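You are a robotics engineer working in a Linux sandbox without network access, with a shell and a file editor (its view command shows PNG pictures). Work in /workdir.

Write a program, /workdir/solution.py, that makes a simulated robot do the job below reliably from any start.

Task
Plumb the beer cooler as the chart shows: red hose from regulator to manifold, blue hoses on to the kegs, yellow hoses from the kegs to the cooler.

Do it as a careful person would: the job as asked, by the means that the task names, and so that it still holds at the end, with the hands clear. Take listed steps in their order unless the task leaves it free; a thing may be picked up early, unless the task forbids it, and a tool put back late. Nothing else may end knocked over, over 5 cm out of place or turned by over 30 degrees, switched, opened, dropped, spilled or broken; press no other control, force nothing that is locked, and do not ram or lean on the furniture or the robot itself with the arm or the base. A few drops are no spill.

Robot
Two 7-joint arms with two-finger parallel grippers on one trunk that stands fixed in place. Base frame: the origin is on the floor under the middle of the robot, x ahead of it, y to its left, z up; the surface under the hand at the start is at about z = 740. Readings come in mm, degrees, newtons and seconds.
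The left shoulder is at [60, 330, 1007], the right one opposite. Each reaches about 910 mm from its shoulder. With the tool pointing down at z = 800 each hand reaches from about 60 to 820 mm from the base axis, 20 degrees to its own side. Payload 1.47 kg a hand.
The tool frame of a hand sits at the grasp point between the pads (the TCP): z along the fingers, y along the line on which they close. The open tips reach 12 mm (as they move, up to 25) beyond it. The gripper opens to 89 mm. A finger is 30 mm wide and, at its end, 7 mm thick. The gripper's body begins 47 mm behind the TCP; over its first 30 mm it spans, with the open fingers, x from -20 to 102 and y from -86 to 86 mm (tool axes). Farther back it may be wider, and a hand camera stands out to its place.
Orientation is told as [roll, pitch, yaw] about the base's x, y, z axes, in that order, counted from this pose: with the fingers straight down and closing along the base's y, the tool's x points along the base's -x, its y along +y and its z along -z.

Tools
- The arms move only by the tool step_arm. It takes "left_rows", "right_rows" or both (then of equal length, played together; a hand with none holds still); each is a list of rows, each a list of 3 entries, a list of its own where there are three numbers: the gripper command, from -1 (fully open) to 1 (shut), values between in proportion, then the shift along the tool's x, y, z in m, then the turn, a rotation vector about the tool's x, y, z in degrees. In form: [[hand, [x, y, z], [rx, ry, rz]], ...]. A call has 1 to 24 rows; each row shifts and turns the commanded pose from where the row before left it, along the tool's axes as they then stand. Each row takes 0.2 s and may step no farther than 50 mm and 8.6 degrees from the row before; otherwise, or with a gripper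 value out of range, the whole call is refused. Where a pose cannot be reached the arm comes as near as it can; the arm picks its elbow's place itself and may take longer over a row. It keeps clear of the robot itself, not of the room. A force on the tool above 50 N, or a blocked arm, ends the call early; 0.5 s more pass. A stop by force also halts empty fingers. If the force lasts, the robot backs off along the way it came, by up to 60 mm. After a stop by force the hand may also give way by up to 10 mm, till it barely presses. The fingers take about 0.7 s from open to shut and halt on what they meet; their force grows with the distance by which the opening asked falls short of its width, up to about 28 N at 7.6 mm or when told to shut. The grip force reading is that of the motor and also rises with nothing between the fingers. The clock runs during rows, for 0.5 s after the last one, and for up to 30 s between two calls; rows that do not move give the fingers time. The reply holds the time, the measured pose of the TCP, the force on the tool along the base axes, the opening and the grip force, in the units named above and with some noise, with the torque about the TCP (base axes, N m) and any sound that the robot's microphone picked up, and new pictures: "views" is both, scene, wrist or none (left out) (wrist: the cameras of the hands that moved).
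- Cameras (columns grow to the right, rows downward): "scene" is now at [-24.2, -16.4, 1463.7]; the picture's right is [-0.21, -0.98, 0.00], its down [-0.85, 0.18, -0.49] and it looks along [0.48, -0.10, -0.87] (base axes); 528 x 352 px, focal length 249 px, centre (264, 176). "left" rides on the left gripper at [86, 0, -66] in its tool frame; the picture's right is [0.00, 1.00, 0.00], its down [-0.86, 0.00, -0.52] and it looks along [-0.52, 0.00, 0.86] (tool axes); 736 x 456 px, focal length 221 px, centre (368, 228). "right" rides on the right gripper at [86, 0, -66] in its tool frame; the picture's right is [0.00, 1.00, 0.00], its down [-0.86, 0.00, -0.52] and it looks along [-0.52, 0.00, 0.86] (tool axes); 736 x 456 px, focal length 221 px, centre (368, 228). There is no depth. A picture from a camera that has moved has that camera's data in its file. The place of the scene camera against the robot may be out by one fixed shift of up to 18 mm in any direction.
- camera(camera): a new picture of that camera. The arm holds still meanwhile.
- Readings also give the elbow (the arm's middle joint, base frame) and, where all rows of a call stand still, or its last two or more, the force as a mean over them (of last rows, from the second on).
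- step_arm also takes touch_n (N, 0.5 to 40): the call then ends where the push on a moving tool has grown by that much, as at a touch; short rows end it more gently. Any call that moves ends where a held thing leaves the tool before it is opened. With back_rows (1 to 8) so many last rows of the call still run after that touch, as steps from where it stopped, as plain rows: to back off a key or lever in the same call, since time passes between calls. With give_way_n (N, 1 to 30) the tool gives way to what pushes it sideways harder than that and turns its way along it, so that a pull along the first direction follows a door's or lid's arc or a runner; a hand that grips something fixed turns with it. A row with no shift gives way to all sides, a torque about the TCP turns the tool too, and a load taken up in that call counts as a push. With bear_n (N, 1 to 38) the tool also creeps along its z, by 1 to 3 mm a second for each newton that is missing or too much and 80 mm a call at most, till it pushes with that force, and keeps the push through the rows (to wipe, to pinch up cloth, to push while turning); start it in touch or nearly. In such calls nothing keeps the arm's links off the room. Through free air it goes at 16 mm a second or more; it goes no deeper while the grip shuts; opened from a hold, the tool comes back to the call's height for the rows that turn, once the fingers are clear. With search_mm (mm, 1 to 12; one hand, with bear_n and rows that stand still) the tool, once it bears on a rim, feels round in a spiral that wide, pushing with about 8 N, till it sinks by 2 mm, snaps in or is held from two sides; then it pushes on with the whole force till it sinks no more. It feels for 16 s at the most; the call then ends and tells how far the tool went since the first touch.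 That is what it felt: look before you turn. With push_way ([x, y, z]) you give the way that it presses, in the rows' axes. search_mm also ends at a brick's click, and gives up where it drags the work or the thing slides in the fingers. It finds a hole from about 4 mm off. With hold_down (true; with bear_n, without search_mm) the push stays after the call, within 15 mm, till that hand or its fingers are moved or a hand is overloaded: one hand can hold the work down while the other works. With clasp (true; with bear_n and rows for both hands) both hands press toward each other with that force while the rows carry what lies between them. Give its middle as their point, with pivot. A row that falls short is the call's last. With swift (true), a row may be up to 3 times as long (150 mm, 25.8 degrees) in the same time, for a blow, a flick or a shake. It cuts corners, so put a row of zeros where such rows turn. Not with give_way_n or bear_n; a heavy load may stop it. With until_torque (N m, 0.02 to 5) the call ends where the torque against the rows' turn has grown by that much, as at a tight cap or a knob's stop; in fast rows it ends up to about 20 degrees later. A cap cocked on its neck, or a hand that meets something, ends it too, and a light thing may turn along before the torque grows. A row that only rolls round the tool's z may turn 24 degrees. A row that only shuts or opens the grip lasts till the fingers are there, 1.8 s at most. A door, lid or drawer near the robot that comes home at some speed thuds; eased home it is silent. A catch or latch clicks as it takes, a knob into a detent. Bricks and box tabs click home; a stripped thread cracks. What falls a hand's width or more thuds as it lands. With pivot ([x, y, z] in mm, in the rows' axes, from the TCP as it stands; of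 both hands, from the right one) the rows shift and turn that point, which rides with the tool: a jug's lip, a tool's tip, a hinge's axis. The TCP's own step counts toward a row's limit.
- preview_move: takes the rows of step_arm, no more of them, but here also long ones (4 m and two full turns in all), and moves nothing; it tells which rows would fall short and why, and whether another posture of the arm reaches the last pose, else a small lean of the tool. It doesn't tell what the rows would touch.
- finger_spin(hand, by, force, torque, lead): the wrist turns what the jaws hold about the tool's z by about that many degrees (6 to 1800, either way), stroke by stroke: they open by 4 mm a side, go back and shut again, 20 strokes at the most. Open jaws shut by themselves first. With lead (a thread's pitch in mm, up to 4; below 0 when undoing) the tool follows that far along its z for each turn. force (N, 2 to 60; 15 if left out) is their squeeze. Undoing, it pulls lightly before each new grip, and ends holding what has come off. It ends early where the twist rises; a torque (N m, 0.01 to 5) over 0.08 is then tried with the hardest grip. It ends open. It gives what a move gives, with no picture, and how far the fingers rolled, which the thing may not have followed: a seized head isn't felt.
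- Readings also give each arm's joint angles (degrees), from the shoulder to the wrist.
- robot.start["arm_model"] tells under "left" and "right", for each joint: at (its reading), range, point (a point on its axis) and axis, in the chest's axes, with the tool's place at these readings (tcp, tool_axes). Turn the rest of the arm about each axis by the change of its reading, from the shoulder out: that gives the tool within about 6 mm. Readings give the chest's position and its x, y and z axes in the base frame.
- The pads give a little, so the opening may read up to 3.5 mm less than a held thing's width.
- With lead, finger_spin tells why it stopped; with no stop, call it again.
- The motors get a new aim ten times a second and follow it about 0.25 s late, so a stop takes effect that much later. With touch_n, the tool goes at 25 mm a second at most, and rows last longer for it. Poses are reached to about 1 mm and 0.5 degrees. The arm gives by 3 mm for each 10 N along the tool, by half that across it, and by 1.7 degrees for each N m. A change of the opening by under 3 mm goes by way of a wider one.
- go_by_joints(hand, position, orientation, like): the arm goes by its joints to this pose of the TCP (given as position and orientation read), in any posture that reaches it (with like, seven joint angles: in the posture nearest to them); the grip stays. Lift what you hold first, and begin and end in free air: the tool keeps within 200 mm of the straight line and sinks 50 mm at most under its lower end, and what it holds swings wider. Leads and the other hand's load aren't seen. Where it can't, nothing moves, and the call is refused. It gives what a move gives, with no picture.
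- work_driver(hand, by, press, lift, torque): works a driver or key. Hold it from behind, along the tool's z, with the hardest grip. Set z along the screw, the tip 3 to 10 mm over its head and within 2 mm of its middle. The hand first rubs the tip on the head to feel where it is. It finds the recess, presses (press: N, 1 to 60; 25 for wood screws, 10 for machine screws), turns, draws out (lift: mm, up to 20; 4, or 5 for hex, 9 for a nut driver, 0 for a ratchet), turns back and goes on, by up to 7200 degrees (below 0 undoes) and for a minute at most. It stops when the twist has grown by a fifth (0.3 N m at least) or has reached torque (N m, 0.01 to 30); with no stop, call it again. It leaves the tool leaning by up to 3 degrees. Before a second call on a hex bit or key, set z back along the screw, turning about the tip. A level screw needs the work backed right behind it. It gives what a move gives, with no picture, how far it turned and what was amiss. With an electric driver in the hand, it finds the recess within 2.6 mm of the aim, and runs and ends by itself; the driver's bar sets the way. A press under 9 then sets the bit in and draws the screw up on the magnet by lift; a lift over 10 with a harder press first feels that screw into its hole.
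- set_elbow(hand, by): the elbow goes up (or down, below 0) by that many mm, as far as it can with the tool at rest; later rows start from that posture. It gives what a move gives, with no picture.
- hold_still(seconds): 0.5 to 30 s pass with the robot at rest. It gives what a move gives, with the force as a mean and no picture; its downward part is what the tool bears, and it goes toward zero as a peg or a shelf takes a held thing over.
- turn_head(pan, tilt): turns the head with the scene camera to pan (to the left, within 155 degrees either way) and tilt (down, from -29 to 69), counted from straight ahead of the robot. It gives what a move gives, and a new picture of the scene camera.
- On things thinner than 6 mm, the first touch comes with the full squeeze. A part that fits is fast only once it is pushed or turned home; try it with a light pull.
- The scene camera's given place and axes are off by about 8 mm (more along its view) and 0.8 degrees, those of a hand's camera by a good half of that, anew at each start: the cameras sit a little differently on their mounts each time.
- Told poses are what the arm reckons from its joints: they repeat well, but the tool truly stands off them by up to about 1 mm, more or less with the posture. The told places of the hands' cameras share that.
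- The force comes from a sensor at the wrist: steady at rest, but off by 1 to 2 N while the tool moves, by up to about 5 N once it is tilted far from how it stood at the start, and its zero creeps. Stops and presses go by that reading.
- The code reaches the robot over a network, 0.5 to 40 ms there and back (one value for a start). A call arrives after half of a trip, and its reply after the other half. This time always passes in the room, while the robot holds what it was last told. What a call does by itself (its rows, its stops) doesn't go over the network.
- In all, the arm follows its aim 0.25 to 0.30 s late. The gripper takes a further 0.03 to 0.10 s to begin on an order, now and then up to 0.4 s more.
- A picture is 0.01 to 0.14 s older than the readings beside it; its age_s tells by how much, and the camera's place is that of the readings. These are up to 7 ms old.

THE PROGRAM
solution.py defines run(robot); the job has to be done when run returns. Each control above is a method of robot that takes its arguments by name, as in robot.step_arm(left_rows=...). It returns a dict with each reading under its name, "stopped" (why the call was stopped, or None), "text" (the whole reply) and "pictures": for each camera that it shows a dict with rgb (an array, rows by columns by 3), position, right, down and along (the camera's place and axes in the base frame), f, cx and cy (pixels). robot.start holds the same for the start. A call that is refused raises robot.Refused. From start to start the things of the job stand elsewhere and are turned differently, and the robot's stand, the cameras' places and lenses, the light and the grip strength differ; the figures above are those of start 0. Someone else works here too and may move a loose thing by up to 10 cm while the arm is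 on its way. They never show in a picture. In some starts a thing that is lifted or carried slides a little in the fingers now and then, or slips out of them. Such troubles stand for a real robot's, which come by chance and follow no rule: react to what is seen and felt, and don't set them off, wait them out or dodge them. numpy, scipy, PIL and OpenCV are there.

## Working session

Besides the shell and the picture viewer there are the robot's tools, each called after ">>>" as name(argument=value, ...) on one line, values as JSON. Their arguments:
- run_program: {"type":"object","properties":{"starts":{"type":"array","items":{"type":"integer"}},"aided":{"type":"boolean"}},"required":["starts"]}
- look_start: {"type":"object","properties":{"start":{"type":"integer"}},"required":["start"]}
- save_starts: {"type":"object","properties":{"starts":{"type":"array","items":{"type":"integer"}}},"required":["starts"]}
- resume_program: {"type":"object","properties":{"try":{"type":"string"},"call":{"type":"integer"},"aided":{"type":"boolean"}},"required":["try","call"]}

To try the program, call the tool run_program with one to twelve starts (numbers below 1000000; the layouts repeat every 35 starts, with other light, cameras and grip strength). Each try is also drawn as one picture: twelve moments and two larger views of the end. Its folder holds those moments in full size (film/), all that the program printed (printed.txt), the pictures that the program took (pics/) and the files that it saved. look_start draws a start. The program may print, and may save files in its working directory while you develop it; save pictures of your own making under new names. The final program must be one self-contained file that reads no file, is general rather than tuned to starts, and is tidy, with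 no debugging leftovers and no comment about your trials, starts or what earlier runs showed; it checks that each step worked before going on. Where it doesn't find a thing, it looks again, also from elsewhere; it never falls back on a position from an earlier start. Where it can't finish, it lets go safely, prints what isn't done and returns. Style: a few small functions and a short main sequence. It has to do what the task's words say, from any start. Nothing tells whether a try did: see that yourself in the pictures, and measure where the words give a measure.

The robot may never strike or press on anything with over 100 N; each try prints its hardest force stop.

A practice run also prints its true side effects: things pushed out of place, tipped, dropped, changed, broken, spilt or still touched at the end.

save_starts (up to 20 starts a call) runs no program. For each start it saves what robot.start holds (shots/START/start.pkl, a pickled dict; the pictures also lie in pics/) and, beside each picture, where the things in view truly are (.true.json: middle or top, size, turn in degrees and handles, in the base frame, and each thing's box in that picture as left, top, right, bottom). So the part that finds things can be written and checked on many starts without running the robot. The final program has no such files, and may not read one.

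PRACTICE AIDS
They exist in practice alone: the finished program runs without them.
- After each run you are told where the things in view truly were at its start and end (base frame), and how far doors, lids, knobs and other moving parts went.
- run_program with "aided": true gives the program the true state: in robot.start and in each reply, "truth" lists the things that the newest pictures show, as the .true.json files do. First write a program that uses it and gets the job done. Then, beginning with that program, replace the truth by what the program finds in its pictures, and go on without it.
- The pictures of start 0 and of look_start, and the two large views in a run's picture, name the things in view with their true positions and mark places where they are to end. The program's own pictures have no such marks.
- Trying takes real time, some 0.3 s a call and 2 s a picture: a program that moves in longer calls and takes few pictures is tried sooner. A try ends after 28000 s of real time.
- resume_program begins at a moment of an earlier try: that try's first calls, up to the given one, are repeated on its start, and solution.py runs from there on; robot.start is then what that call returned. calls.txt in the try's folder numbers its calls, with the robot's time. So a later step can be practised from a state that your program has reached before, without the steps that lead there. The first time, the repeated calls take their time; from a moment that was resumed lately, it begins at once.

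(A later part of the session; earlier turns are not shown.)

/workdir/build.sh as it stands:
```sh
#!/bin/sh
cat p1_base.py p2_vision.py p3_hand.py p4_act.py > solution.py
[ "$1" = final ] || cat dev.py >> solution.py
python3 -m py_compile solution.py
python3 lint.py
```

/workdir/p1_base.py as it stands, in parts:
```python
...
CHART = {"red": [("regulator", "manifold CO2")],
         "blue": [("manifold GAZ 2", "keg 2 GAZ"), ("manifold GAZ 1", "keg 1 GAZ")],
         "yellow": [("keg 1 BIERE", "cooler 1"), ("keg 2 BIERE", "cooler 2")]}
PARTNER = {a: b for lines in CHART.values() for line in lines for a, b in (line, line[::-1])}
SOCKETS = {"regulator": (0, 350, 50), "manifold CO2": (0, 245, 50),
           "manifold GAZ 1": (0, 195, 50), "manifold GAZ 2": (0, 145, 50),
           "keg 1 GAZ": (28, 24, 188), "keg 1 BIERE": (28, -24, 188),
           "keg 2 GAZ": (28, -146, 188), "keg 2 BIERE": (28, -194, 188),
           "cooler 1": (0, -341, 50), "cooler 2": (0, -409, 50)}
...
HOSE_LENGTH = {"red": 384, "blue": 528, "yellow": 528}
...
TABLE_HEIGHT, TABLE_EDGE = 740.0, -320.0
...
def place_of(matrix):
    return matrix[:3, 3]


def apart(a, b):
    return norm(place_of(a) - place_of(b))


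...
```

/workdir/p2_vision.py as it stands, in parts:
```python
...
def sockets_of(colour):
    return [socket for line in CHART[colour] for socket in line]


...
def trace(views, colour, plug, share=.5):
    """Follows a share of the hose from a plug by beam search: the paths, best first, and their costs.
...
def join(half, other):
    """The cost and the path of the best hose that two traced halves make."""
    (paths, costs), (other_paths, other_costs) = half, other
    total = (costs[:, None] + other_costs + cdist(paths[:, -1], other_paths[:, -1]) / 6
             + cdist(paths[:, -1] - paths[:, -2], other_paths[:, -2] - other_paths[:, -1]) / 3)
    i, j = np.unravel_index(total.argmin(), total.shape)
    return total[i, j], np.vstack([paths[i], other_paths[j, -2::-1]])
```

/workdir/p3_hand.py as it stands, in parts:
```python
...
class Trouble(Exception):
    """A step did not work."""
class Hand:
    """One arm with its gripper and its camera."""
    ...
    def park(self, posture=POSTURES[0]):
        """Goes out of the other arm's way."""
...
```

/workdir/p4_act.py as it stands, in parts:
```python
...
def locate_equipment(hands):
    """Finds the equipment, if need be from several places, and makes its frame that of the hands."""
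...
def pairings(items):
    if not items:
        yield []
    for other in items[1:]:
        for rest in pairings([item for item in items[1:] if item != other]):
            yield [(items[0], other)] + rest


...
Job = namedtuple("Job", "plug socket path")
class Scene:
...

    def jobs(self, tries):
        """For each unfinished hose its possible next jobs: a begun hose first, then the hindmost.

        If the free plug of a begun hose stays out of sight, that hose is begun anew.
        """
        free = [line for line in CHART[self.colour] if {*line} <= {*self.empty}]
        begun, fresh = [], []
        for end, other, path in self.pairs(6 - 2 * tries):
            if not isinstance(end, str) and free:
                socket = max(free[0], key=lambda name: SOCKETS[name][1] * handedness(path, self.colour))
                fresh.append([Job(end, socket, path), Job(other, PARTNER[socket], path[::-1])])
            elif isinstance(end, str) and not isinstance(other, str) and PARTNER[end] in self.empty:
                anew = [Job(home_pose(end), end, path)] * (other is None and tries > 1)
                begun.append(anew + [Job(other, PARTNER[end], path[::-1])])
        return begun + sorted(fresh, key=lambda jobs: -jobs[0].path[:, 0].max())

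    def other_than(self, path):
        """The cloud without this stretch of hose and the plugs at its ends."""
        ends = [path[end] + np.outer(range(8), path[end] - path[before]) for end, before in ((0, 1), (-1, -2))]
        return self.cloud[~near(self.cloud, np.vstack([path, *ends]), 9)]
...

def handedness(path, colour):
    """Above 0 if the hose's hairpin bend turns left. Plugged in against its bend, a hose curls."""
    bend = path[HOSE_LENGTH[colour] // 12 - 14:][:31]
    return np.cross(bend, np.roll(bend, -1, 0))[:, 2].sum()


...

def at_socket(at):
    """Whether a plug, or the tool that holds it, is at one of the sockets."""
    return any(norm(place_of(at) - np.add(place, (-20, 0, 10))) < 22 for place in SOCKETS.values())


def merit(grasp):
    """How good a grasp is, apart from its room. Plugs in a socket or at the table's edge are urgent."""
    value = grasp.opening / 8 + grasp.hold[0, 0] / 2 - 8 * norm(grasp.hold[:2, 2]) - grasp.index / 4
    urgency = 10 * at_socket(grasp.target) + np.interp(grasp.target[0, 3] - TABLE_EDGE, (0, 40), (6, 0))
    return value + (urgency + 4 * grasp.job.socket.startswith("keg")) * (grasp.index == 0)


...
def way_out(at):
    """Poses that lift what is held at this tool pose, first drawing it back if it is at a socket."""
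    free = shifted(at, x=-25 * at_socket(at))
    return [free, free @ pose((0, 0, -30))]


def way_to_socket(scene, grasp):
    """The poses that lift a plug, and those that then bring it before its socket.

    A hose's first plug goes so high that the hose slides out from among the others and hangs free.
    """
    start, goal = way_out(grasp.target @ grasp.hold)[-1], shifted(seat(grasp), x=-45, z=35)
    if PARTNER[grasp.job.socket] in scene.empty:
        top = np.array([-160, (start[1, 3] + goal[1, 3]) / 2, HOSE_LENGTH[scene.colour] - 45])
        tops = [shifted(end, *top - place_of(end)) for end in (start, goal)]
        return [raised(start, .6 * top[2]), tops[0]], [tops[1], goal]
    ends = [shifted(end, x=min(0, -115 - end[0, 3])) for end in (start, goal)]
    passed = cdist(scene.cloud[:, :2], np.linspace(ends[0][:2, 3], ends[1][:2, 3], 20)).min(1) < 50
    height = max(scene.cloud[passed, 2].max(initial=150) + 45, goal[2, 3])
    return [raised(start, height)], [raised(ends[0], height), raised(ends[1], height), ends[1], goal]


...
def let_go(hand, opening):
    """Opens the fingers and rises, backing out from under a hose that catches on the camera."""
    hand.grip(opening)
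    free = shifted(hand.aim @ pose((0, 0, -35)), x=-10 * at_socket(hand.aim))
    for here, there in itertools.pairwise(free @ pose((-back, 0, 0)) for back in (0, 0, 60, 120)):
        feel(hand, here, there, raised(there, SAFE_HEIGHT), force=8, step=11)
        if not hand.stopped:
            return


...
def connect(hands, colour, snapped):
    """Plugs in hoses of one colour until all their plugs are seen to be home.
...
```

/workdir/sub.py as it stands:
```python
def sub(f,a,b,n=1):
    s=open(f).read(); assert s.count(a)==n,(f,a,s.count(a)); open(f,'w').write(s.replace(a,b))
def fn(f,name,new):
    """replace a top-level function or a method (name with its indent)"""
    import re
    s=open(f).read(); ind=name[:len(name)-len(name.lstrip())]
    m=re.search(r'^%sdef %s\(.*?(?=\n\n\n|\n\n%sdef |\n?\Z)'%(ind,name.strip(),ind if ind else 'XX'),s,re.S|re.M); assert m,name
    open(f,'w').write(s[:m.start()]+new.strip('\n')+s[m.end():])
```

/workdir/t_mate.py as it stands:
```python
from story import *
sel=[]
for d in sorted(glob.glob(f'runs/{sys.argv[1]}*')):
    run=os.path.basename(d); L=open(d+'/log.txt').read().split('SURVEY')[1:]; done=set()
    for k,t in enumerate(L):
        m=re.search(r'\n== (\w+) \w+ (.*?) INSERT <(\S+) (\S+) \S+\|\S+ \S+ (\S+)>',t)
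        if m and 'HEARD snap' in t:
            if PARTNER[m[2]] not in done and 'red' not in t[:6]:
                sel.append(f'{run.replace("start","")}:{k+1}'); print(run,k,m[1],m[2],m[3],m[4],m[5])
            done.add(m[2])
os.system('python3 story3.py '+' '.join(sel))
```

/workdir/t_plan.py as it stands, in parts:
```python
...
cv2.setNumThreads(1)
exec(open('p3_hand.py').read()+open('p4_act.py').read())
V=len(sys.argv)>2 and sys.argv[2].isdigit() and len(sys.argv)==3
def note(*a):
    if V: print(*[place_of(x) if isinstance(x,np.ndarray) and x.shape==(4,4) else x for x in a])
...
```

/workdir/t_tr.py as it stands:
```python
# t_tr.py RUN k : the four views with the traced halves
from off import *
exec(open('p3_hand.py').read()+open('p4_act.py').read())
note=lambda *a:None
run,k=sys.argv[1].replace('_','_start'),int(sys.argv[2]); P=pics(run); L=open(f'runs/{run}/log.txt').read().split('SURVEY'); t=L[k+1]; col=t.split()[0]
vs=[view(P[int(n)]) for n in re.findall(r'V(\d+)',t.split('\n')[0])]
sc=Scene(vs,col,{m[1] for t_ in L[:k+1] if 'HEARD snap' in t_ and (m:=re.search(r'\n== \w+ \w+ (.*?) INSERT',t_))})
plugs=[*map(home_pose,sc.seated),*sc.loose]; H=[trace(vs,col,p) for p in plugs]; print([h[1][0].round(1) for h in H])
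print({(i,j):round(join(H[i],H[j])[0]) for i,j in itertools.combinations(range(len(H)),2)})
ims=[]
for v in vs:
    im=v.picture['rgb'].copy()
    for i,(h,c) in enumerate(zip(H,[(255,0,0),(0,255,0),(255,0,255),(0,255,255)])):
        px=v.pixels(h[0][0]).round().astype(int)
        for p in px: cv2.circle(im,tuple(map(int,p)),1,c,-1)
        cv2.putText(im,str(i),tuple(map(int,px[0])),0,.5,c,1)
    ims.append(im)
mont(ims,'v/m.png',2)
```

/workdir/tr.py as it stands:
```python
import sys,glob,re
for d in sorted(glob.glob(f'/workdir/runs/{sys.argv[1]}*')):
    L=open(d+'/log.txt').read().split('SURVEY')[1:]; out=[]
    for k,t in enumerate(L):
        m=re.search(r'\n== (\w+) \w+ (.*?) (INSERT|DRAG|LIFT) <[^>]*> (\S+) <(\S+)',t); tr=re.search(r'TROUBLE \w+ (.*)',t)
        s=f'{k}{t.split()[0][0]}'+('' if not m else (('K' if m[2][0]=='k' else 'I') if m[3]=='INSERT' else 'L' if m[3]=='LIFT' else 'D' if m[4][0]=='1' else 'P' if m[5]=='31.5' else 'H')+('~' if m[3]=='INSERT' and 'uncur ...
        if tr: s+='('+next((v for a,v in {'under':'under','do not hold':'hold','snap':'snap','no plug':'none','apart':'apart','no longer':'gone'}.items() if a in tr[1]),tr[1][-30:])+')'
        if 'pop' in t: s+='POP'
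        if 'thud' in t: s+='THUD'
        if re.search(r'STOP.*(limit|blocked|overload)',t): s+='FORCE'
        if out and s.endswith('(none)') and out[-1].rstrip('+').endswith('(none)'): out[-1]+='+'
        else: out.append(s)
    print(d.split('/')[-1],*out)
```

View /workdir/v/m.png

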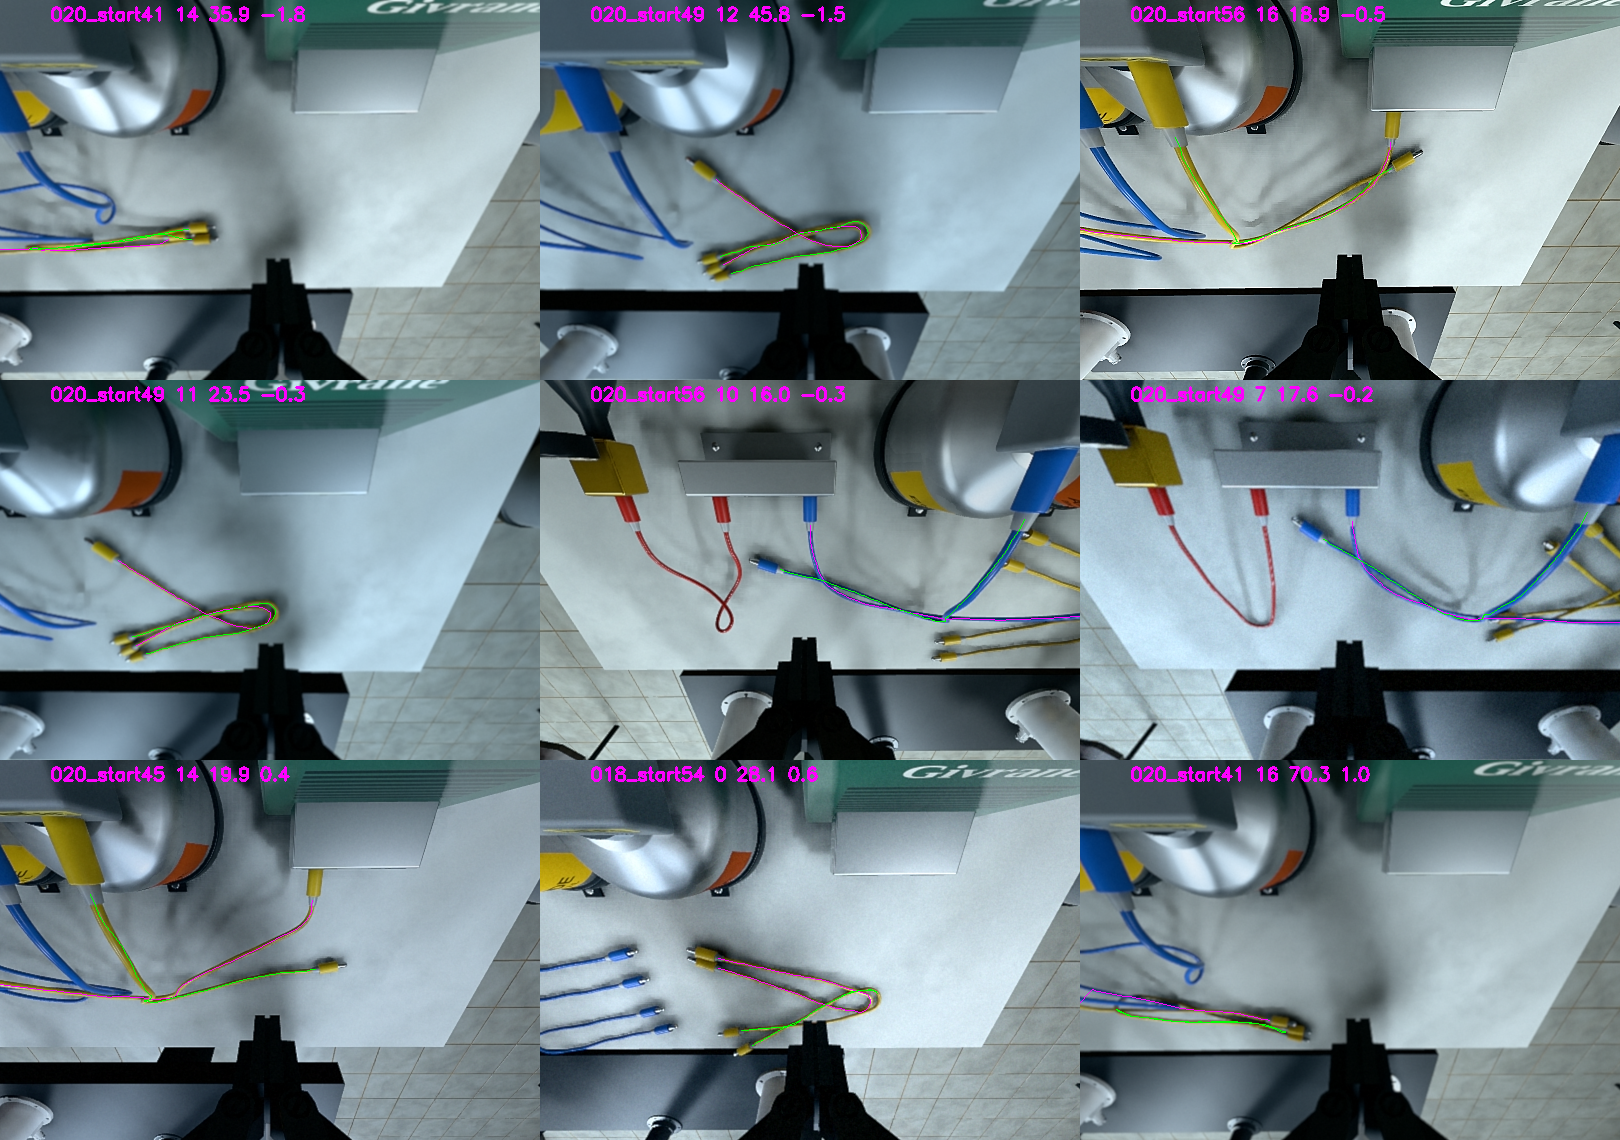

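```bash
cd /workdir && python3 - <<'E'
from sub import *
f='p4_act.py'
fn(f,'    pairs','''
    def hoses(self, doubt):
        """The hoses as (plug, other plug or None if it is hidden, path), a seated plug first."""
        plugs, count = [*map(home_pose, self.seated), *self.loose], len(sockets_of(self.colour))
        halves = [trace(self.views, self.colour, plug) for plug in plugs]
        costs, paths = defaultdict(lambda: 45), {}
        for i, j in itertools.combinations(range(len(plugs)), 2):
            cost, paths[i, j] = join(halves[i], halves[j])
            costs[i, j] = min(cost, 60) - self.affinity(plugs[i], plugs[j])
        options = sorted((sum(costs[pair] for pair in pairs), pairs) for pairs in pairings([*range(count)]))
        note(' costs', {p: round(c) for p, c in costs.items()}, options[0][1])
        if self.seated and options[1:] and options[1][0] - options[0][0] < doubt:
            raise Trouble("the hoses cannot be told apart")
        return [(plugs[i], plugs[j] if j < len(plugs) else None,
                 paths[i, j] if costs[i, j] < 45 else trace(self.views, self.colour, plugs[i], .85)[0][0])
                for i, j in options[0][1] if i < len(plugs)]

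    def affinity(self, plug, other):
        """How strongly the places of two plugs suggest that they are the ends of one hose."""
        if (socket_at(plug), socket_at(other)) in PARTNER.items():
            return 8 if len(self.seated) == 2 else 80
        return 8 * (not socket_at(plug) and apart(plug, other) < 55 and plug[:3, 0] @ other[:3, 0] > .9)
''')
fn(f,'    jobs','''
    def jobs(self, tries):
        """For each unfinished hose its possible next jobs: a begun hose first, then the hindmost.

        After some tries a seated plug is taken out again, if its mate cannot be got at or if its
        line turns out to hold two different hoses.
        """
        free = [line for line in CHART[self.colour] if {*line} <= {*self.empty}]
        begun, fresh = [], []
        for plug, mate, path in self.hoses(6 - 2 * tries):
            socket = socket_at(plug)
            if PARTNER.get(socket) in self.empty:
                anew = [Job(plug, socket, path)] * (tries > (1 if mate is None else 5))
                begun.append(anew + [Job(mate, PARTNER[socket], path[::-1])])
            elif free and (not socket or tries > 2 and not socket_at(mate)):
                goal = max(free[0], key=lambda name: SOCKETS[name][1] * handedness(path, self.colour))
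                fresh.append([Job(plug, goal, path)] + [Job(mate, PARTNER[goal], path[::-1])] * (not socket))
        return begun + sorted(fresh, key=lambda jobs: -jobs[0].path[:, 0].max())
''')
sub(f,'''def at_socket(at):
    """Whether a plug, or the tool that holds it, is at one of the sockets."""
    return any(norm(place_of(at) - np.add(place, (-20, 0, 10))) < 22 for place in SOCKETS.values())


''','')
sub(f,'''def handedness(''','''def socket_at(at):
    """The socket that a plug, or the tool that holds it, is at; else None."""
    return next((socket for socket, place in SOCKETS.items()
                 if at is not None and norm(place_of(at) - place - (-20, 0, 10)) < 22), None)


def handedness(''')
sub(f,"10 * at_socket(grasp.target) + np.interp(grasp.target[0, 3] - TABLE_EDGE, (0, 40), (6, 0))","10 if socket_at(grasp.target) else np.interp(grasp.target[0, 3] - TABLE_EDGE, (0, 40), (6, 0))")
sub(f,"x=-25 * at_socket(at))","x=-25 if socket_at(at) else 0)")
sub(f,"x=-10 * at_socket(hand.aim))","x=-10 if socket_at(hand.aim) else 0)")
sub(f,'''    if PARTNER[grasp.job.socket] in scene.empty:
        top = np.array([-160, (start[1, 3] + goal[1, 3]) / 2, HOSE_LENGTH[scene.colour] - 45])''','''    if (partner := PARTNER[grasp.job.socket]) in scene.empty:
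        top = np.array([-160, .75 * goal[1, 3] + .25 * SOCKETS[partner][1], HOSE_LENGTH[scene.colour] - 45])''')
fn(f,'run','''
def plumb(hands, snapped):
    """Goes through the colours until a whole round finds every plug home."""
    for _ in range(5):
        if all([connect(hands, colour, snapped) for colour in CHART]):
            return
    raise Trouble("the plugs do not stay home")


def run(robot):
    hands, snapped = [Hand(robot, "left"), Hand(robot, "right")], set()
    try:
        locate_equipment(hands)
        plumb(hands, snapped)
        print("All five hoses are plugged in as the chart shows.")
    except (Trouble, robot.Refused) as trouble:
        print(f"Not finished: {trouble}. Never plugged:", [name for name in SOCKETS if name not in snapped])
    for hand in hands:
        with suppress(Trouble, robot.Refused):
            hand.park()
''')
E
grep -n "at_socket\|socket_at" p4_act.py | wc -l; ./build.sh; export OMP_NUM_THREADS=1; F=6 python3 t_plan.py 020_start49 19 | tail -8;  python3 t_plan.py 020_start49 0 1 3 4 5 6 7 9 13 14 18 | tail -8
```

```text
8
 holds keg 1 BIERE [ 0.23 -0.6  -0.04] [0.2]
 holds cooler 1 [ 0.25  0.18 -0.1 ] [0.12]
 holds keg 2 BIERE [ 0.03  0.2  -0.14] [0.08]
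 costs {(0, 1): -63, (0, 2): 27, (0, 3): 30, (1, 2): 22, (1, 3): 30, (2, 3): 17} [(0, 1), (2, 3)]
  option [   7.  -194.   206.5] 28 (np.float64(15.648719224018926), np.int64(20))
49 19 r plug_in 28 keg 2 BIERE | 1
49 1 l plug_in 28 manifold CO2 | 49 0 l plug_in 28 regulator | 49 4 l lay_aside 16 manifold GAZ 2 | 49 3 r plug_in 28 keg 2 GAZ | 49 5 l plug_in 28 manifold GAZ 2 | 49 6 l plug_in 28 keg 1 GAZ | 49 7 l plug_in 28 manifold GAZ 1 | 49 9 r lay_aside 20 cooler 1 | 49 13 r plug_in 22 cooler 1 | 49 14 l plug_in 28 keg 1 BIERE | 49 18 r plug_in 28 keg 2 BIERE | 11
```

```bash
cd /workdir && cp solution.py v/sol_021.py
```

```text
(no output)
```

>>> run_program(starts=[72,73,75,81,82,83,86,89,94,97,98,99], aided=true)

```text
start 72: the program ran to its end; ended at 1852 s after 747 calls; force stops 0; side effects: none; picture: runs/021_start72/film.png
truly, at the start (base frame, mm): red hose middle [449.0, 302.0, 745.0]; red hose plug middle [386.0, 198.0, 749.0], turned -98.0 degrees; red hose plug middle [427.0, 178.0, 748.0], turned 38.0 degrees; blue hose middle [403.0, 140.0, 747.0]; blue hose plug middle [344.0, -5.0, 748.0], turned 6.0 degrees; blue hose plug middle [385.0, -17.0, 748.0], turned -15.0 degrees; blue hose middle [351.0, 248.0, 746.0]; blue hose plug middle [236.0, 137.0, 748.0], turned -40.0 degrees; blue hose plug middle [270.0, 115.0, 748.0], turned -38.0 degrees; yellow hose middle [450.0, -253.0, 744.0]; yellow hose plug middle [421.0, -111.0, 748.0], turned 133.0 degrees; yellow hose plug middle [459.0, -93.0, 748.0], turned 52.0 degrees; yellow hose middle [295.0, -234.0, 744.0]; yellow hose plug middle [259.0, -80.0, 748.0], turned 30.0 degrees; yellow hose plug middle [301.0, -76.0, 748.0], turned 130.0 degrees
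truly, at the end (base frame, mm): red hose middle [368.0, 288.0, 781.0]; red hose plug middle [488.0, 245.0, 790.0], turned -95.0 degrees; red hose plug middle [488.0, 350.0, 789.0], turned 102.0 degrees; blue hose middle [385.0, -24.0, 809.0]; blue hose plug middle [516.0, -146.0, 928.0], turned -102.0 degrees; blue hose plug middle [488.0, 145.0, 790.0], turned 94.0 degrees; blue hose middle [368.0, 101.0, 814.0]; blue hose plug middle [516.0, 24.0, 928.0], turned -91.0 degrees; blue hose plug middle [488.0, 195.0, 790.0], turned 91.0 degrees; yellow hose middle [391.0, -151.0, 824.0]; yellow hose plug middle [516.0, -24.0, 928.0], turned 83.0 degrees; yellow hose plug middle [488.0, -341.0, 790.0], turned 89.0 degrees; yellow hose middle [374.0, -271.0, 816.0]; yellow hose plug middle [516.0, -194.0, 928.0], turned -78.0 degrees; yellow hose plug middle [488.0, -409.0, 790.0], turned 90.0 degrees
All five hoses are plugged in as the chart shows.

start 73: the program ran to its end; ended at 1230 s after 520 calls; force stops 0; side effects: none; picture: runs/021_start73/film.png
truly, at the start (base frame, mm): red hose middle [351.0, 253.0, 746.0]; red hose plug middle [401.0, 138.0, 748.0], turned 32.0 degrees; red hose plug middle [431.0, 161.0, 748.0], turned 31.0 degrees; blue hose middle [420.0, 178.0, 747.0]; blue hose plug middle [330.0, 51.0, 748.0], turned 108.0 degrees; blue hose plug middle [369.0, 31.0, 749.0], turned -15.0 degrees; blue hose middle [262.0, 229.0, 744.0]; blue hose plug middle [217.0, 77.0, 748.0], turned 142.0 degrees; blue hose plug middle [258.0, 71.0, 748.0], turned 104.0 degrees; yellow hose middle [304.0, -270.0, 744.0]; yellow hose plug middle [360.0, -122.0, 748.0], turned -4.0 degrees; yellow hose plug middle [397.0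, -142.0, 748.0], turned 96.0 degrees; yellow hose middle [222.0, -184.0, 744.0]; yellow hose plug middle [212.0, -26.0, 748.0], turned 20.0 degrees; yellow hose plug middle [254.0, -29.0, 748.0], turned 120.0 degrees
truly, at the end (base frame, mm): red hose middle [370.0, 298.0, 768.0]; red hose plug middle [488.0, 245.0, 790.0], turned -91.0 degrees; red hose plug middle [488.0, 350.0, 790.0], turned 92.0 degrees; blue hose middle [383.0, -22.0, 815.0]; blue hose plug middle [516.0, -146.0, 928.0], turned -111.0 degrees; blue hose plug middle [488.0, 145.0, 790.0], turned 90.0 degrees; blue hose middle [369.0, 75.0, 819.0]; blue hose plug middle [516.0, 24.0, 928.0], turned -94.0 degrees; blue hose plug middle [488.0, 195.0, 790.0], turned 90.0 degrees; yellow hose middle [385.0, -163.0, 822.0]; yellow hose plug middle [516.0, -24.0, 928.0], turned -72.0 degrees; yellow hose plug middle [488.0, -341.0, 790.0], turned 90.0 degrees; yellow hose middle [375.0, -271.0, 815.0]; yellow hose plug middle [516.0, -194.0, 928.0], turned -84.0 degrees; yellow hose plug middle [488.0, -409.0, 790.0], turned 90.0 degrees
All five hoses are plugged in as the chart shows.

start 75: the program ran to its end; ended at 1867 s after 732 calls; force stops 1, the hardest at 50 N; side effects: none; picture: runs/021_start75/film.png
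truly, at the start (base frame, mm): red hose middle [464.0, 286.0, 747.0]; red hose plug middle [486.0, 168.0, 749.0], turned -130.0 degrees; red hose plug middle [511.0, 171.0, 748.0], turned -167.0 degrees; blue hose middle [453.0, 316.0, 748.0]; blue hose plug middle [355.0, 186.0, 748.0], turned 166.0 degrees; blue hose plug middle [422.0, 159.0, 748.0], turned 154.0 degrees; blue hose middle [364.0, 306.0, 744.0]; blue hose plug middle [271.0, 177.0, 748.0], turned 122.0 degrees; blue hose plug middle [308.0, 157.0, 748.0], turned 7.0 degrees; yellow hose middle [510.0, -161.0, 744.0]; yellow hose plug middle [422.0, -32.0, 748.0], turned 57.0 degrees; yellow hose plug middle [457.0, -9.0, 748.0], turned 106.0 degrees; yellow hose middle [258.0, -244.0, 743.0]; yellow hose plug middle [313.0, -95.0, 748.0], turned -28.0 degrees; yellow hose plug middle [350.0, -115.0, 748.0], turned -28.0 degrees
truly, at the end (base frame, mm): red hose middle [467.0, 302.0, 785.0]; red hose plug middle [538.0, 296.0, 790.0], turned 89.0 degrees; red hose plug middle [538.0, 399.0, 790.0], turned -83.0 degrees; blue hose middle [500.0, 102.0, 840.0]; blue hose plug middle [566.0, -95.0, 928.0], turned -82.0 degrees; blue hose plug middle [538.0, 195.0, 790.0], turned 89.0 degrees; blue hose middle [417.0, 129.0, 823.0]; blue hose plug middle [566.0, 74.0, 928.0], turned 152.0 degrees; blue hose plug middle [538.0, 245.0, 790.0], turned 89.0 degrees; yellow hose middle [437.0, -110.0, 822.0]; yellow hose plug middle [566.0, 26.0, 928.0], turned -66.0 degrees; yellow hose plug middle [538.0, -291.0, 790.0], turned 90.0 degrees; yellow hose middle [424.0, -221.0, 816.0]; yellow hose plug middle [566.0, -144.0, 928.0], turned -87.0 degrees; yellow hose plug middle [538.0, -359.0,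 790.0], turned 90.0 degrees
All five hoses are plugged in as the chart shows.

start 81: the program ran to its end; ended at 1794 s after 652 calls; force stops 0; side effects: none; picture: runs/021_start81/film.png
truly, at the start (base frame, mm): red hose middle [538.0, 136.0, 744.0]; red hose plug middle [502.0, 18.0, 748.0], turned -3.0 degrees; red hose plug middle [544.0, 13.0, 748.0], turned 140.0 degrees; blue hose middle [487.0, -28.0, 744.0]; blue hose plug middle [545.0, -173.0, 748.0], turned 176.0 degrees; blue hose plug middle [583.0, -156.0, 748.0], turned 79.0 degrees; blue hose middle [405.0, 147.0, 744.0]; blue hose plug middle [331.0, 7.0, 748.0], turned 134.0 degrees; blue hose plug middle [371.0, -8.0, 748.0], turned 15.0 degrees; yellow hose middle [479.0, -231.0, 744.0]; yellow hose plug middle [371.0, -115.0, 748.0], turned 45.0 degrees; yellow hose plug middle [405.0, -91.0, 748.0], turned 67.0 degrees; yellow hose middle [472.0, -349.0, 745.0]; yellow hose plug middle [409.0, -201.0, 748.0], turned 49.0 degrees; yellow hose plug middle [481.0, -187.0, 754.0], turned -71.0 degrees
truly, at the end (base frame, mm): red hose middle [470.0, 197.0, 768.0]; red hose plug middle [588.0, 145.0, 790.0], turned -87.0 degrees; red hose plug middle [588.0, 250.0, 790.0], turned 89.0 degrees; blue hose middle [486.0, -127.0, 817.0]; blue hose plug middle [616.0, -246.0, 928.0], turned 96.0 degrees; blue hose plug middle [588.0, 45.0, 790.0], turned 91.0 degrees; blue hose middle [469.0, -25.0, 819.0]; blue hose plug middle [616.0, -76.0, 928.0], turned -153.0 degrees; blue hose plug middle [588.0, 95.0, 790.0], turned 90.0 degrees; yellow hose middle [473.0, -370.0, 817.0]; yellow hose plug middle [616.0, -294.0, 928.0], turned 88.0 degrees; yellow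 hose plug middle [588.0, -509.0, 790.0], turned 90.0 degrees; yellow hose middle [482.0, -272.0, 820.0]; yellow hose plug middle [616.0, -125.0, 928.0], turned -2.0 degrees; yellow hose plug middle [588.0, -441.0, 790.0], turned 89.0 degrees
All five hoses are plugged in as the chart shows.

start 82: the program ran to its end; ended at 548 s after 218 calls; force stops 0; side effects: none; picture: runs/021_start82/film.png
truly, at the start (base frame, mm): red hose middle [466.0, 367.0, 748.0]; red hose plug middle [458.0, 247.0, 749.0], turned -99.0 degrees; red hose plug middle [476.0, 244.0, 748.0], turned -144.0 degrees; blue hose middle [416.0, 342.0, 746.0]; blue hose plug middle [313.0, 220.0, 748.0], turned -33.0 degrees; blue hose plug middle [338.0, 208.0, 748.0], turned -38.0 degrees; blue hose middle [227.0, 331.0, 744.0]; blue hose plug middle [205.0, 174.0, 748.0], turned 153.0 degrees; blue hose plug middle [247.0, 174.0, 748.0], turned 36.0 degrees; yellow hose middle [393.0, -107.0, 744.0]; yellow hose plug middle [421.0, 49.0, 748.0], turned 6.0 degrees; yellow hose plug middle [461.0, 36.0, 748.0], turned 106.0 degrees; yellow hose middle [231.0, -67.0, 744.0]; yellow hose plug middle [256.0, 90.0, 748.0], turned 8.0 degrees; yellow hose plug middle [296.0, 78.0, 748.0], turned 108.0 degrees
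truly, at the end (base frame, mm): red hose middle [465.0, 368.0, 748.0]; red hose plug middle [458.0, 247.0, 749.0], turned -107.0 degrees; red hose plug middle [476.0, 245.0, 748.0], turned -147.0 degrees; blue hose middle [415.0, 341.0, 746.0]; blue hose plug middle [312.0, 216.0, 748.0], turned -34.0 degrees; blue hose plug middle [339.0, 208.0, 748.0], turned -38.0 degrees; blue hose middle [227.0, 331.0, 744.0]; blue hose plug middle [205.0, 174.0, 748.0], turned 153.0 degrees; blue hose plug middle [247.0, 174.0, 748.0], turned 36.0 degrees; yellow hose middle [393.0, -107.0, 744.0]; yellow hose plug middle [421.0, 49.0, 748.0], turned 6.0 degrees; yellow hose plug middle [461.0, 36.0, 748.0], turned 106.0 degrees; yellow hose middle [231.0, -67.0, 744.0]; yellow hose plug middle [256.0, 90.0, 748.0], turned 8.0 degrees; yellow hose plug middle [296.0, 78.0, 748.0], turned 108.0 degrees
Not finished: the red plugs could not all be put home. Never plugged: ['regulator', 'manifold CO2', 'manifold GAZ 1', 'manifold GAZ 2', 'keg 1 GAZ', 'keg 1 BIERE', 'keg 2 GAZ', 'keg 2 BIERE', 'cooler 1', 'cooler 2']

start 83: the program ran to its end; ended at 1484 s after 552 calls; force stops 0; side effects: none; picture: runs/021_start83/film.png
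truly, at the start (base frame, mm): red hose middle [363.0, 218.0, 744.0]; red hose plug middle [387.0, 95.0, 748.0], turned 40.0 degrees; red hose plug middle [425.0, 112.0, 748.0], turned 87.0 degrees; blue hose middle [276.0, 100.0, 756.0]; blue hose plug middle [393.0, -5.0, 748.0], turned 36.0 degrees; blue hose plug middle [404.0, 13.0, 748.0], turned 107.0 degrees; blue hose middle [214.0, 269.0, 744.0]; blue hose plug middle [224.0, 111.0, 748.0], turned -170.0 degrees; blue hose plug middle [266.0, 120.0, 748.0], turned -170.0 degrees; yellow hose middle [342.0, -182.0, 744.0]; yellow hose plug middle [319.0, -23.0, 748.0], turned 19.0 degrees; yellow hose plug middle [361.0, -28.0, 748.0], turned 90.0 degrees; yellow hose middle [302.0, -311.0, 744.0]; yellow hose plug middle [258.0, -158.0, 748.0], turned 35.0 degrees; yellow hose plug middle [299.0, -152.0, 748.0], turned 118.0 degrees
truly, at the end (base frame, mm): red hose middle [370.0, 298.0, 768.0]; red hose plug middle [488.0, 245.0, 790.0], turned -88.0 degrees; red hose plug middle [488.0, 350.0, 790.0], turned 94.0 degrees; blue hose middle [386.0, -23.0, 814.0]; blue hose plug middle [488.0, 144.0, 790.0], turned -89.0 degrees; blue hose plug middle [516.0, -146.0, 927.0], turned 82.0 degrees; blue hose middle [369.0, 76.0, 819.0]; blue hose plug middle [516.0, 24.0, 928.0], turned -106.0 degrees; blue hose plug middle [488.0, 195.0, 790.0], turned 90.0 degrees; yellow hose middle [383.0, -170.0, 824.0]; yellow hose plug middle [516.0, -24.0, 928.0], turned 87.0 degrees; yellow hose plug middle [488.0, -341.0, 790.0], turned -90.0 degrees; yellow hose middle [374.0, -271.0, 816.0]; yellow hose plug middle [516.0, -194.0, 928.0], turned -79.0 degrees; yellow hose plug middle [488.0, -409.0, 790.0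], turned 90.0 degrees
All five hoses are plugged in as the chart shows.

start 86: the program ran to its end; ended at 1307 s after 501 calls; force stops 0; side effects: none; picture: runs/021_start86/film.png
truly, at the start (base frame, mm): red hose middle [378.0, 247.0, 745.0]; red hose plug middle [400.0, 125.0, 754.0], turned 123.0 degrees; red hose plug middle [458.0, 148.0, 750.0], turned 44.0 degrees; blue hose middle [307.0, 59.0, 750.0]; blue hose plug middle [376.0, -81.0, 748.0], turned -141.0 degrees; blue hose plug middle [411.0, -58.0, 748.0], turned -151.0 degrees; blue hose middle [389.0, 128.0, 745.0]; blue hose plug middle [284.0, 9.0, 748.0], turned -35.0 degrees; blue hose plug middle [319.0, -14.0, 748.0], turned -34.0 degrees; yellow hose middle [455.0, -272.0, 744.0]; yellow hose plug middle [480.0, -116.0, 748.0], turned 8.0 degrees; yellow hose plug middle [520.0, -128.0, 748.0], turned 107.0 degrees; yellow hose middle [359.0, -350.0, 744.0]; yellow hose plug middle [329.0, -195.0, 748.0], turned 28.0 degrees; yellow hose plug middle [371.0, -192.0, 748.0], turned 127.0 degrees
truly, at the end (base frame, mm): red hose middle [425.0, 217.0, 782.0]; red hose plug middle [538.0, 195.0, 790.0], turned 92.0 degrees; red hose plug middle [538.0, 300.0, 790.0], turned -83.0 degrees; blue hose middle [435.0, -76.0, 816.0]; blue hose plug middle [566.0, -196.0, 928.0], turned -102.0 degrees; blue hose plug middle [538.0, 95.0, 790.0], turned 90.0 degrees; blue hose middle [417.0, 65.0, 817.0]; blue hose plug middle [566.0, -26.0, 928.0], turned 95.0 degrees; blue hose plug middle [538.0, 145.0, 790.0], turned 90.0 degrees; yellow hose middle [435.0, -213.0, 821.0]; yellow hose plug middle [566.0, -74.0, 928.0], turned -87.0 degrees; yellow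 hose plug middle [538.0, -391.0, 790.0], turned 90.0 degrees; yellow hose middle [424.0, -321.0, 816.0]; yellow hose plug middle [566.0, -244.0, 928.0], turned -80.0 degrees; yellow hose plug middle [538.0, -459.0, 790.0], turned 90.0 degrees
All five hoses are plugged in as the chart shows.

start 89: the program ran to its end; ended at 1917 s after 765 calls; force stops 0; side effects: none; picture: runs/021_start89/film.png
truly, at the start (base frame, mm): red hose middle [347.0, 190.0, 746.0]; red hose plug middle [381.0, 67.0, 748.0], turned 9.0 degrees; red hose plug middle [457.0, 118.0, 748.0], turned 47.0 degrees; blue hose middle [339.0, 50.0, 744.0]; blue hose plug middle [342.0, -104.0, 748.0], turned -173.0 degrees; blue hose plug middle [390.0, -105.0, 748.0], turned 175.0 degrees; blue hose middle [222.0, 39.0, 744.0]; blue hose plug middle [240.0, -119.0, 748.0], turned 174.0 degrees; blue hose plug middle [281.0, -108.0, 748.0], turned 53.0 degrees; yellow hose middle [330.0, -377.0, 745.0]; yellow hose plug middle [373.0, -227.0, 748.0], turned -22.0 degrees; yellow hose plug middle [390.0, -230.0, 748.0], turned -18.0 degrees; yellow hose middle [266.0, -393.0, 750.0]; yellow hose plug middle [186.0, -259.0, 749.0], turned 16.0 degrees; yellow hose plug middle [231.0, -241.0, 748.0], turned 10.0 degrees
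truly, at the end (base frame, mm): red hose middle [374.0, 207.0, 773.0]; red hose plug middle [488.0, 145.0, 791.0], turned -89.0 degrees; red hose plug middle [488.0, 250.0, 790.0], turned 91.0 degrees; blue hose middle [386.0, -125.0, 813.0]; blue hose plug middle [516.0, -246.0, 928.0], turned 171.0 degrees; blue hose plug middle [488.0, 45.0, 790.0], turned 91.0 degrees; blue hose middle [370.0, -26.0, 818.0]; blue hose plug middle [516.0, -76.0, 928.0], turned 131.0 degrees; blue hose plug middle [488.0, 95.0, 790.0], turned 90.0 degrees; yellow hose middle [369.0, -379.0, 824.0]; yellow hose plug middle [516.0, -294.0, 928.0], turned 17.0 degrees; yellow hose plug middle [488.0, -509.0, 790.0], turned -90.0 degrees; yellow hose middle [401.0, -273.0, 846.0]; yellow hose plug middle [516.0, -124.0, 928.0], turned -92.0 degrees; yellow hose plug middle [488.0, -441.0, 790.0], turned -91.0 degrees
All five hoses are plugged in as the chart shows.

start 94: the program ran to its end; ended at 1602 s after 628 calls; force stops 0; side effects: none; picture: runs/021_start94/film.png
truly, at the start (base frame, mm): red hose middle [454.0, 289.0, 744.0]; red hose plug middle [411.0, 172.0, 748.0], turned 108.0 degrees; red hose plug middle [453.0, 165.0, 748.0], turned 155.0 degrees; blue hose middle [355.0, 151.0, 745.0]; blue hose plug middle [404.0, 0.0, 748.0], turned -158.0 degrees; blue hose plug middle [439.0, 18.0, 748.0], turned -155.0 degrees; blue hose middle [355.0, 261.0, 746.0]; blue hose plug middle [241.0, 148.0, 749.0], turned -101.0 degrees; blue hose plug middle [295.0, 112.0, 749.0], turned -81.0 degrees; yellow hose middle [410.0, -221.0, 744.0]; yellow hose plug middle [467.0, -73.0, 748.0], turned 16.0 degrees; yellow hose plug middle [497.0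, -89.0, 748.0], turned 32.0 degrees; yellow hose middle [393.0, -277.0, 747.0]; yellow hose plug middle [272.0, -176.0, 748.0], turned -93.0 degrees; yellow hose plug middle [293.0, -157.0, 748.0], turned -44.0 degrees
truly, at the end (base frame, mm): red hose middle [370.0, 297.0, 769.0]; red hose plug middle [488.0, 245.0, 790.0], turned 91.0 degrees; red hose plug middle [488.0, 350.0, 790.0], turned 89.0 degrees; blue hose middle [387.0, -24.0, 810.0]; blue hose plug middle [516.0, -146.0, 927.0], turned -116.0 degrees; blue hose plug middle [488.0, 145.0, 790.0], turned 91.0 degrees; blue hose middle [369.0, 78.0, 818.0]; blue hose plug middle [515.0, 25.0, 928.0], turned -138.0 degrees; blue hose plug middle [488.0, 195.0, 790.0], turned 90.0 degrees; yellow hose middle [388.0, -162.0, 817.0]; yellow hose plug middle [515.0, -24.0, 927.0], turned 81.0 degrees; yellow hose plug middle [488.0, -341.0, 790.0], turned 90.0 degrees; yellow hose middle [436.0, -351.0, 823.0]; yellow hose plug middle [488.0, -409.0, 790.0], turned 90.0 degrees; yellow hose plug middle [515.0, -194.0, 927.0], turned 106.0 degrees
All five hoses are plugged in as the chart shows.

start 97: the program ran to its end; ended at 1116 s after 448 calls; force stops 0; side effects: none; picture: runs/021_start97/film.png
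truly, at the start (base frame, mm): red hose middle [524.0, 278.0, 746.0]; red hose plug middle [472.0, 169.0, 748.0], turned 5.0 degrees; red hose plug middle [522.0, 159.0, 749.0], turned -52.0 degrees; blue hose middle [465.0, 188.0, 744.0]; blue hose plug middle [444.0, 29.0, 748.0], turned 158.0 degrees; blue hose plug middle [485.0, 32.0, 748.0], turned 15.0 degrees; blue hose middle [232.0, 198.0, 735.0]; blue hose plug middle [263.0, 42.0, 748.0], turned -160.0 degrees; blue hose plug middle [306.0, 59.0, 748.0], turned -158.0 degrees; yellow hose middle [427.0, -213.0, 744.0]; yellow hose plug middle [408.0, -55.0, 748.0], turned 24.0 degrees; yellow hose plug middle [450.0, -56.0, 748.0], turned 124.0 degrees; yellow hose middle [259.0, -276.0, 743.0]; yellow hose plug middle [319.0, -129.0, 748.0], turned -30.0 degrees; yellow hose plug middle [355.0, -151.0, 748.0], turned -30.0 degrees
truly, at the end (base frame, mm): red hose middle [420.0, 297.0, 774.0]; red hose plug middle [538.0, 350.0, 790.0], turned 83.0 degrees; red hose plug middle [538.0, 245.0, 790.0], turned 90.0 degrees; blue hose middle [434.0, -24.0, 816.0]; blue hose plug middle [566.0, -146.0, 928.0], turned 115.0 degrees; blue hose plug middle [538.0, 145.0, 790.0], turned 91.0 degrees; blue hose middle [423.0, 77.0, 815.0]; blue hose plug middle [566.0, 24.0, 928.0], turned -90.0 degrees; blue hose plug middle [538.0, 195.0, 790.0], turned 90.0 degrees; yellow hose middle [435.0, -163.0, 822.0]; yellow hose plug middle [566.0, -24.0, 928.0], turned 87.0 degrees; yellow hose plug middle [538.0, -341.0, 790.0], turned 90.0 degrees; yellow hose middle [424.0, -271.0, 816.0]; yellow hose plug middle [566.0, -194.0, 928.0], turned -85.0 degrees; yellow hose plug middle [538.0, -409.0, 790.0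], turned 90.0 degrees
All five hoses are plugged in as the chart shows.

start 98: the program ran to its end; ended at 1128 s after 445 calls; force stops 0; side effects: none; picture: runs/021_start98/film.png
truly, at the start (base frame, mm): red hose middle [499.0, 350.0, 744.0]; red hose plug middle [510.0, 226.0, 748.0], turned 16.0 degrees; red hose plug middle [550.0, 237.0, 748.0], turned 130.0 degrees; blue hose middle [540.0, 123.0, 757.0]; blue hose plug middle [531.0, -21.0, 748.0], turned 179.0 degrees; blue hose plug middle [575.0, -20.0, 748.0], turned 1.0 degrees; blue hose middle [395.0, 270.0, 744.0]; blue hose plug middle [335.0, 123.0, 748.0], turned 139.0 degrees; blue hose plug middle [376.0, 113.0, 748.0], turned 22.0 degrees; yellow hose middle [392.0, -145.0, 748.0]; yellow hose plug middle [416.0, 8.0, 749.0], turned -144.0 degrees; yellow hose plug middle [469.0, -8.0, 748.0], turned 151.0 degrees; yellow hose middle [380.0, -238.0, 748.0]; yellow hose plug middle [302.0, -107.0, 750.0], turned -2.0 degrees; yellow hose plug middle [337.0, -87.0, 748.0], turned 25.0 degrees
truly, at the end (base frame, mm): red hose middle [470.0, 347.0, 769.0]; red hose plug middle [588.0, 295.0, 790.0], turned 85.0 degrees; red hose plug middle [588.0, 400.0, 790.0], turned 86.0 degrees; blue hose middle [491.0, 26.0, 810.0]; blue hose plug middle [616.0, -96.0, 928.0], turned -93.0 degrees; blue hose plug middle [588.0, 195.0, 790.0], turned 90.0 degrees; blue hose middle [469.0, 125.0, 819.0]; blue hose plug middle [616.0, 74.0, 928.0], turned -132.0 degrees; blue hose plug middle [588.0, 245.0, 790.0], turned 90.0 degrees; yellow hose middle [495.0, -123.0, 842.0]; yellow hose plug middle [616.0, 26.0, 928.0], turned 94.0 degrees; yellow hose plug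 middle [588.0, -291.0, 790.0], turned -91.0 degrees; yellow hose middle [473.0, -225.0, 822.0]; yellow hose plug middle [588.0, -359.0, 790.0], turned -90.0 degrees; yellow hose plug middle [616.0, -144.0, 928.0], turned 120.0 degrees
All five hoses are plugged in as the chart shows.

start 99: the program ran to its end; ended at 2235 s after 813 calls; force stops 0; side effects: none; picture: runs/021_start99/film.png
truly, at the start (base frame, mm): red hose middle [456.0, 283.0, 744.0]; red hose plug middle [424.0, 164.0, 748.0], turned 19.0 degrees; red hose plug middle [465.0, 160.0, 748.0], turned 137.0 degrees; blue hose middle [398.0, 228.0, 744.0]; blue hose plug middle [345.0, 92.0, 748.0], turned 22.0 degrees; blue hose plug middle [379.0, 68.0, 748.0], turned 119.0 degrees; blue hose middle [266.0, 132.0, 744.0]; blue hose plug middle [212.0, -17.0, 748.0], turned 141.0 degrees; blue hose plug middle [253.0, -26.0, 748.0], turned 24.0 degrees; yellow hose middle [345.0, -180.0, 745.0]; yellow hose plug middle [354.0, -19.0, 748.0], turned 171.0 degrees; yellow hose plug middle [405.0, -34.0, 748.0], turned 165.0 degrees; yellow hose middle [345.0, -272.0, 747.0]; yellow hose plug middle [262.0, -133.0, 748.0], turned -162.0 degrees; yellow hose plug middle [321.0, -115.0, 748.0], turned -142.0 degrees
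truly, at the end (base frame, mm): red hose middle [370.0, 298.0, 775.0]; red hose plug middle [488.0, 350.0, 790.0], turned -92.0 degrees; red hose plug middle [488.0, 245.0, 790.0], turned -85.0 degrees; blue hose middle [386.0, -32.0, 820.0]; blue hose plug middle [516.0, -146.0, 928.0], turned 137.0 degrees; blue hose plug middle [488.0, 145.0, 790.0], turned 91.0 degrees; blue hose middle [369.0, 76.0, 818.0]; blue hose plug middle [516.0, 24.0, 928.0], turned -103.0 degrees; blue hose plug middle [488.0, 195.0, 790.0], turned 90.0 degrees; yellow hose middle [371.0, -274.0, 818.0]; yellow hose plug middle [516.0, -194.0, 928.0], turned -80.0 degrees; yellow hose plug middle [488.0, -409.0, 790.0], turned 91.0 degrees; yellow hose middle [384.0, -160.0, 818.0]; yellow hose plug middle [516.0, -24.0, 928.0], turned 84.0 degrees; yellow hose plug middle [488.0, -340.0, 790.0], turned 88.0 degrees
All five hoses are plugged in as the chart shows.
```

```bash
cd /workdir; python3 tr.py 021; python3 story3.py 021_82:0,4,8,12
```

```text
021_start72 0rI 1r(none) 2rH 3rH 4rH 5rI 6r 7bI 8bK 9bP 10bKTHUD 11bH 12bI(under) 13bKPOP 14bH 15bI 16b 17y(none) 18yH 19yH 20yP 21yP 22yK(under) 23yK 24yH 25yP 26yI 27yK 28yD 29yI 30y 31r 32b 33y
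021_start73 0rI 1rH(under) 2rH(under) 3rH(under) 4rH 5rI 6r 7bK 8bI 9bK 10bI 11b 12yH 13yK 14yI 15yK 16yI 17y 18r 19b 20y
021_start75 0rP 1rP 2rI(under) 3rP 4rI 5rI(hold)FORCE 6rI 7r 8bP 9bI 10bK(under) 11bP 12bP 13bP 14bH 15bP 16bIPOP 17bH(gone) 18bP 19bP 20bK 21bK 22bH 23bI 24b 25yK 26yI 27yK 28yI 29y 30r 31b 32y
021_start81 0rI 1rH 2rI 3r 4bK(under) 5bK(under) 6bH 7bK 8bI(under) 9bI(under) 10bH(under) 11bH 12bI(hold) 13bI(hold) 14bKPOP 15bI 16bK 17bI 18b 19yH 20yK 21yI 22yH 23yK 24yI 25y 26r 27b 28y
021_start82 0r(none)+++++ 6rH(under) 7r(none) 8rH(under) 9r(none)+ 11rH(gone) 12rH(gone) 13r(none)+
021_start83 0rI 1rI 2r 3bP 4bK 5bI 6bK 7bI 8b 9yH(under) 10yD 11yH(under) 12yH(under) 13yH 14yP 15yK 16yI 17yH 18yH 19yK 20yI 21y 22r 23b 24y
021_start86 0rI 1rI 2r 3bK 4bI 5bP 6bK 7b(none)+++++ 13bKPOP 14bI 15b 16yH 17yK 18yI 19yK 20yI 21y 22r 23b 24y
021_start89 0rI 1rH 2rH 3rIPOP 4rH 5rHTHUD 6rI 7r 8bK 9bI 10bK 11bI 12b 13yH 14yD 15yK 16y(none)+ 18yH 19yI 20yH 21yP 22yP 23yP 24yP 25yP 26yP 27yK 28yI 29y 30r 31b 32y
021_start94 0rI 1rI 2r 3bKTHUD 4bI 5bI(under) 6bK 7bI 8b 9yH 10yH 11yK 12yI 13yP 14yK 15y(none) 16yH 17yKPOP 18yH 19yH 20yKPOP 21yH 22yI 23y 24r 25b 26y
021_start97 0rH 1rH 2rI 3rH 4rI 5r 6bK 7bI 8bK 9bI 10b 11yH 12yK 13yI 14yK 15yI 16y 17r 18b 19y
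021_start98 0rI 1rI 2r 3bK 4bI 5bK 6bI 7b 8yD 9yP 10yK 11yI 12yP 13yK 14yI 15y 16r 17b 18y
021_start99 0rH 1rI 2rI 3r 4bK(under) 5bK 6bH 7bI 8bK 9bI 10b 11yK 12y(none)+++++ 18yKPOP 19y(none)++ 22yH 23yI 24yD 25yI 26yK(under) 27yK(under) 28yP 29yK(under) 30yK(under) 31yH 32yIPOP 33yK(under) 34yK(under) 35yH 36yK 37y 38r 39b 40y
```

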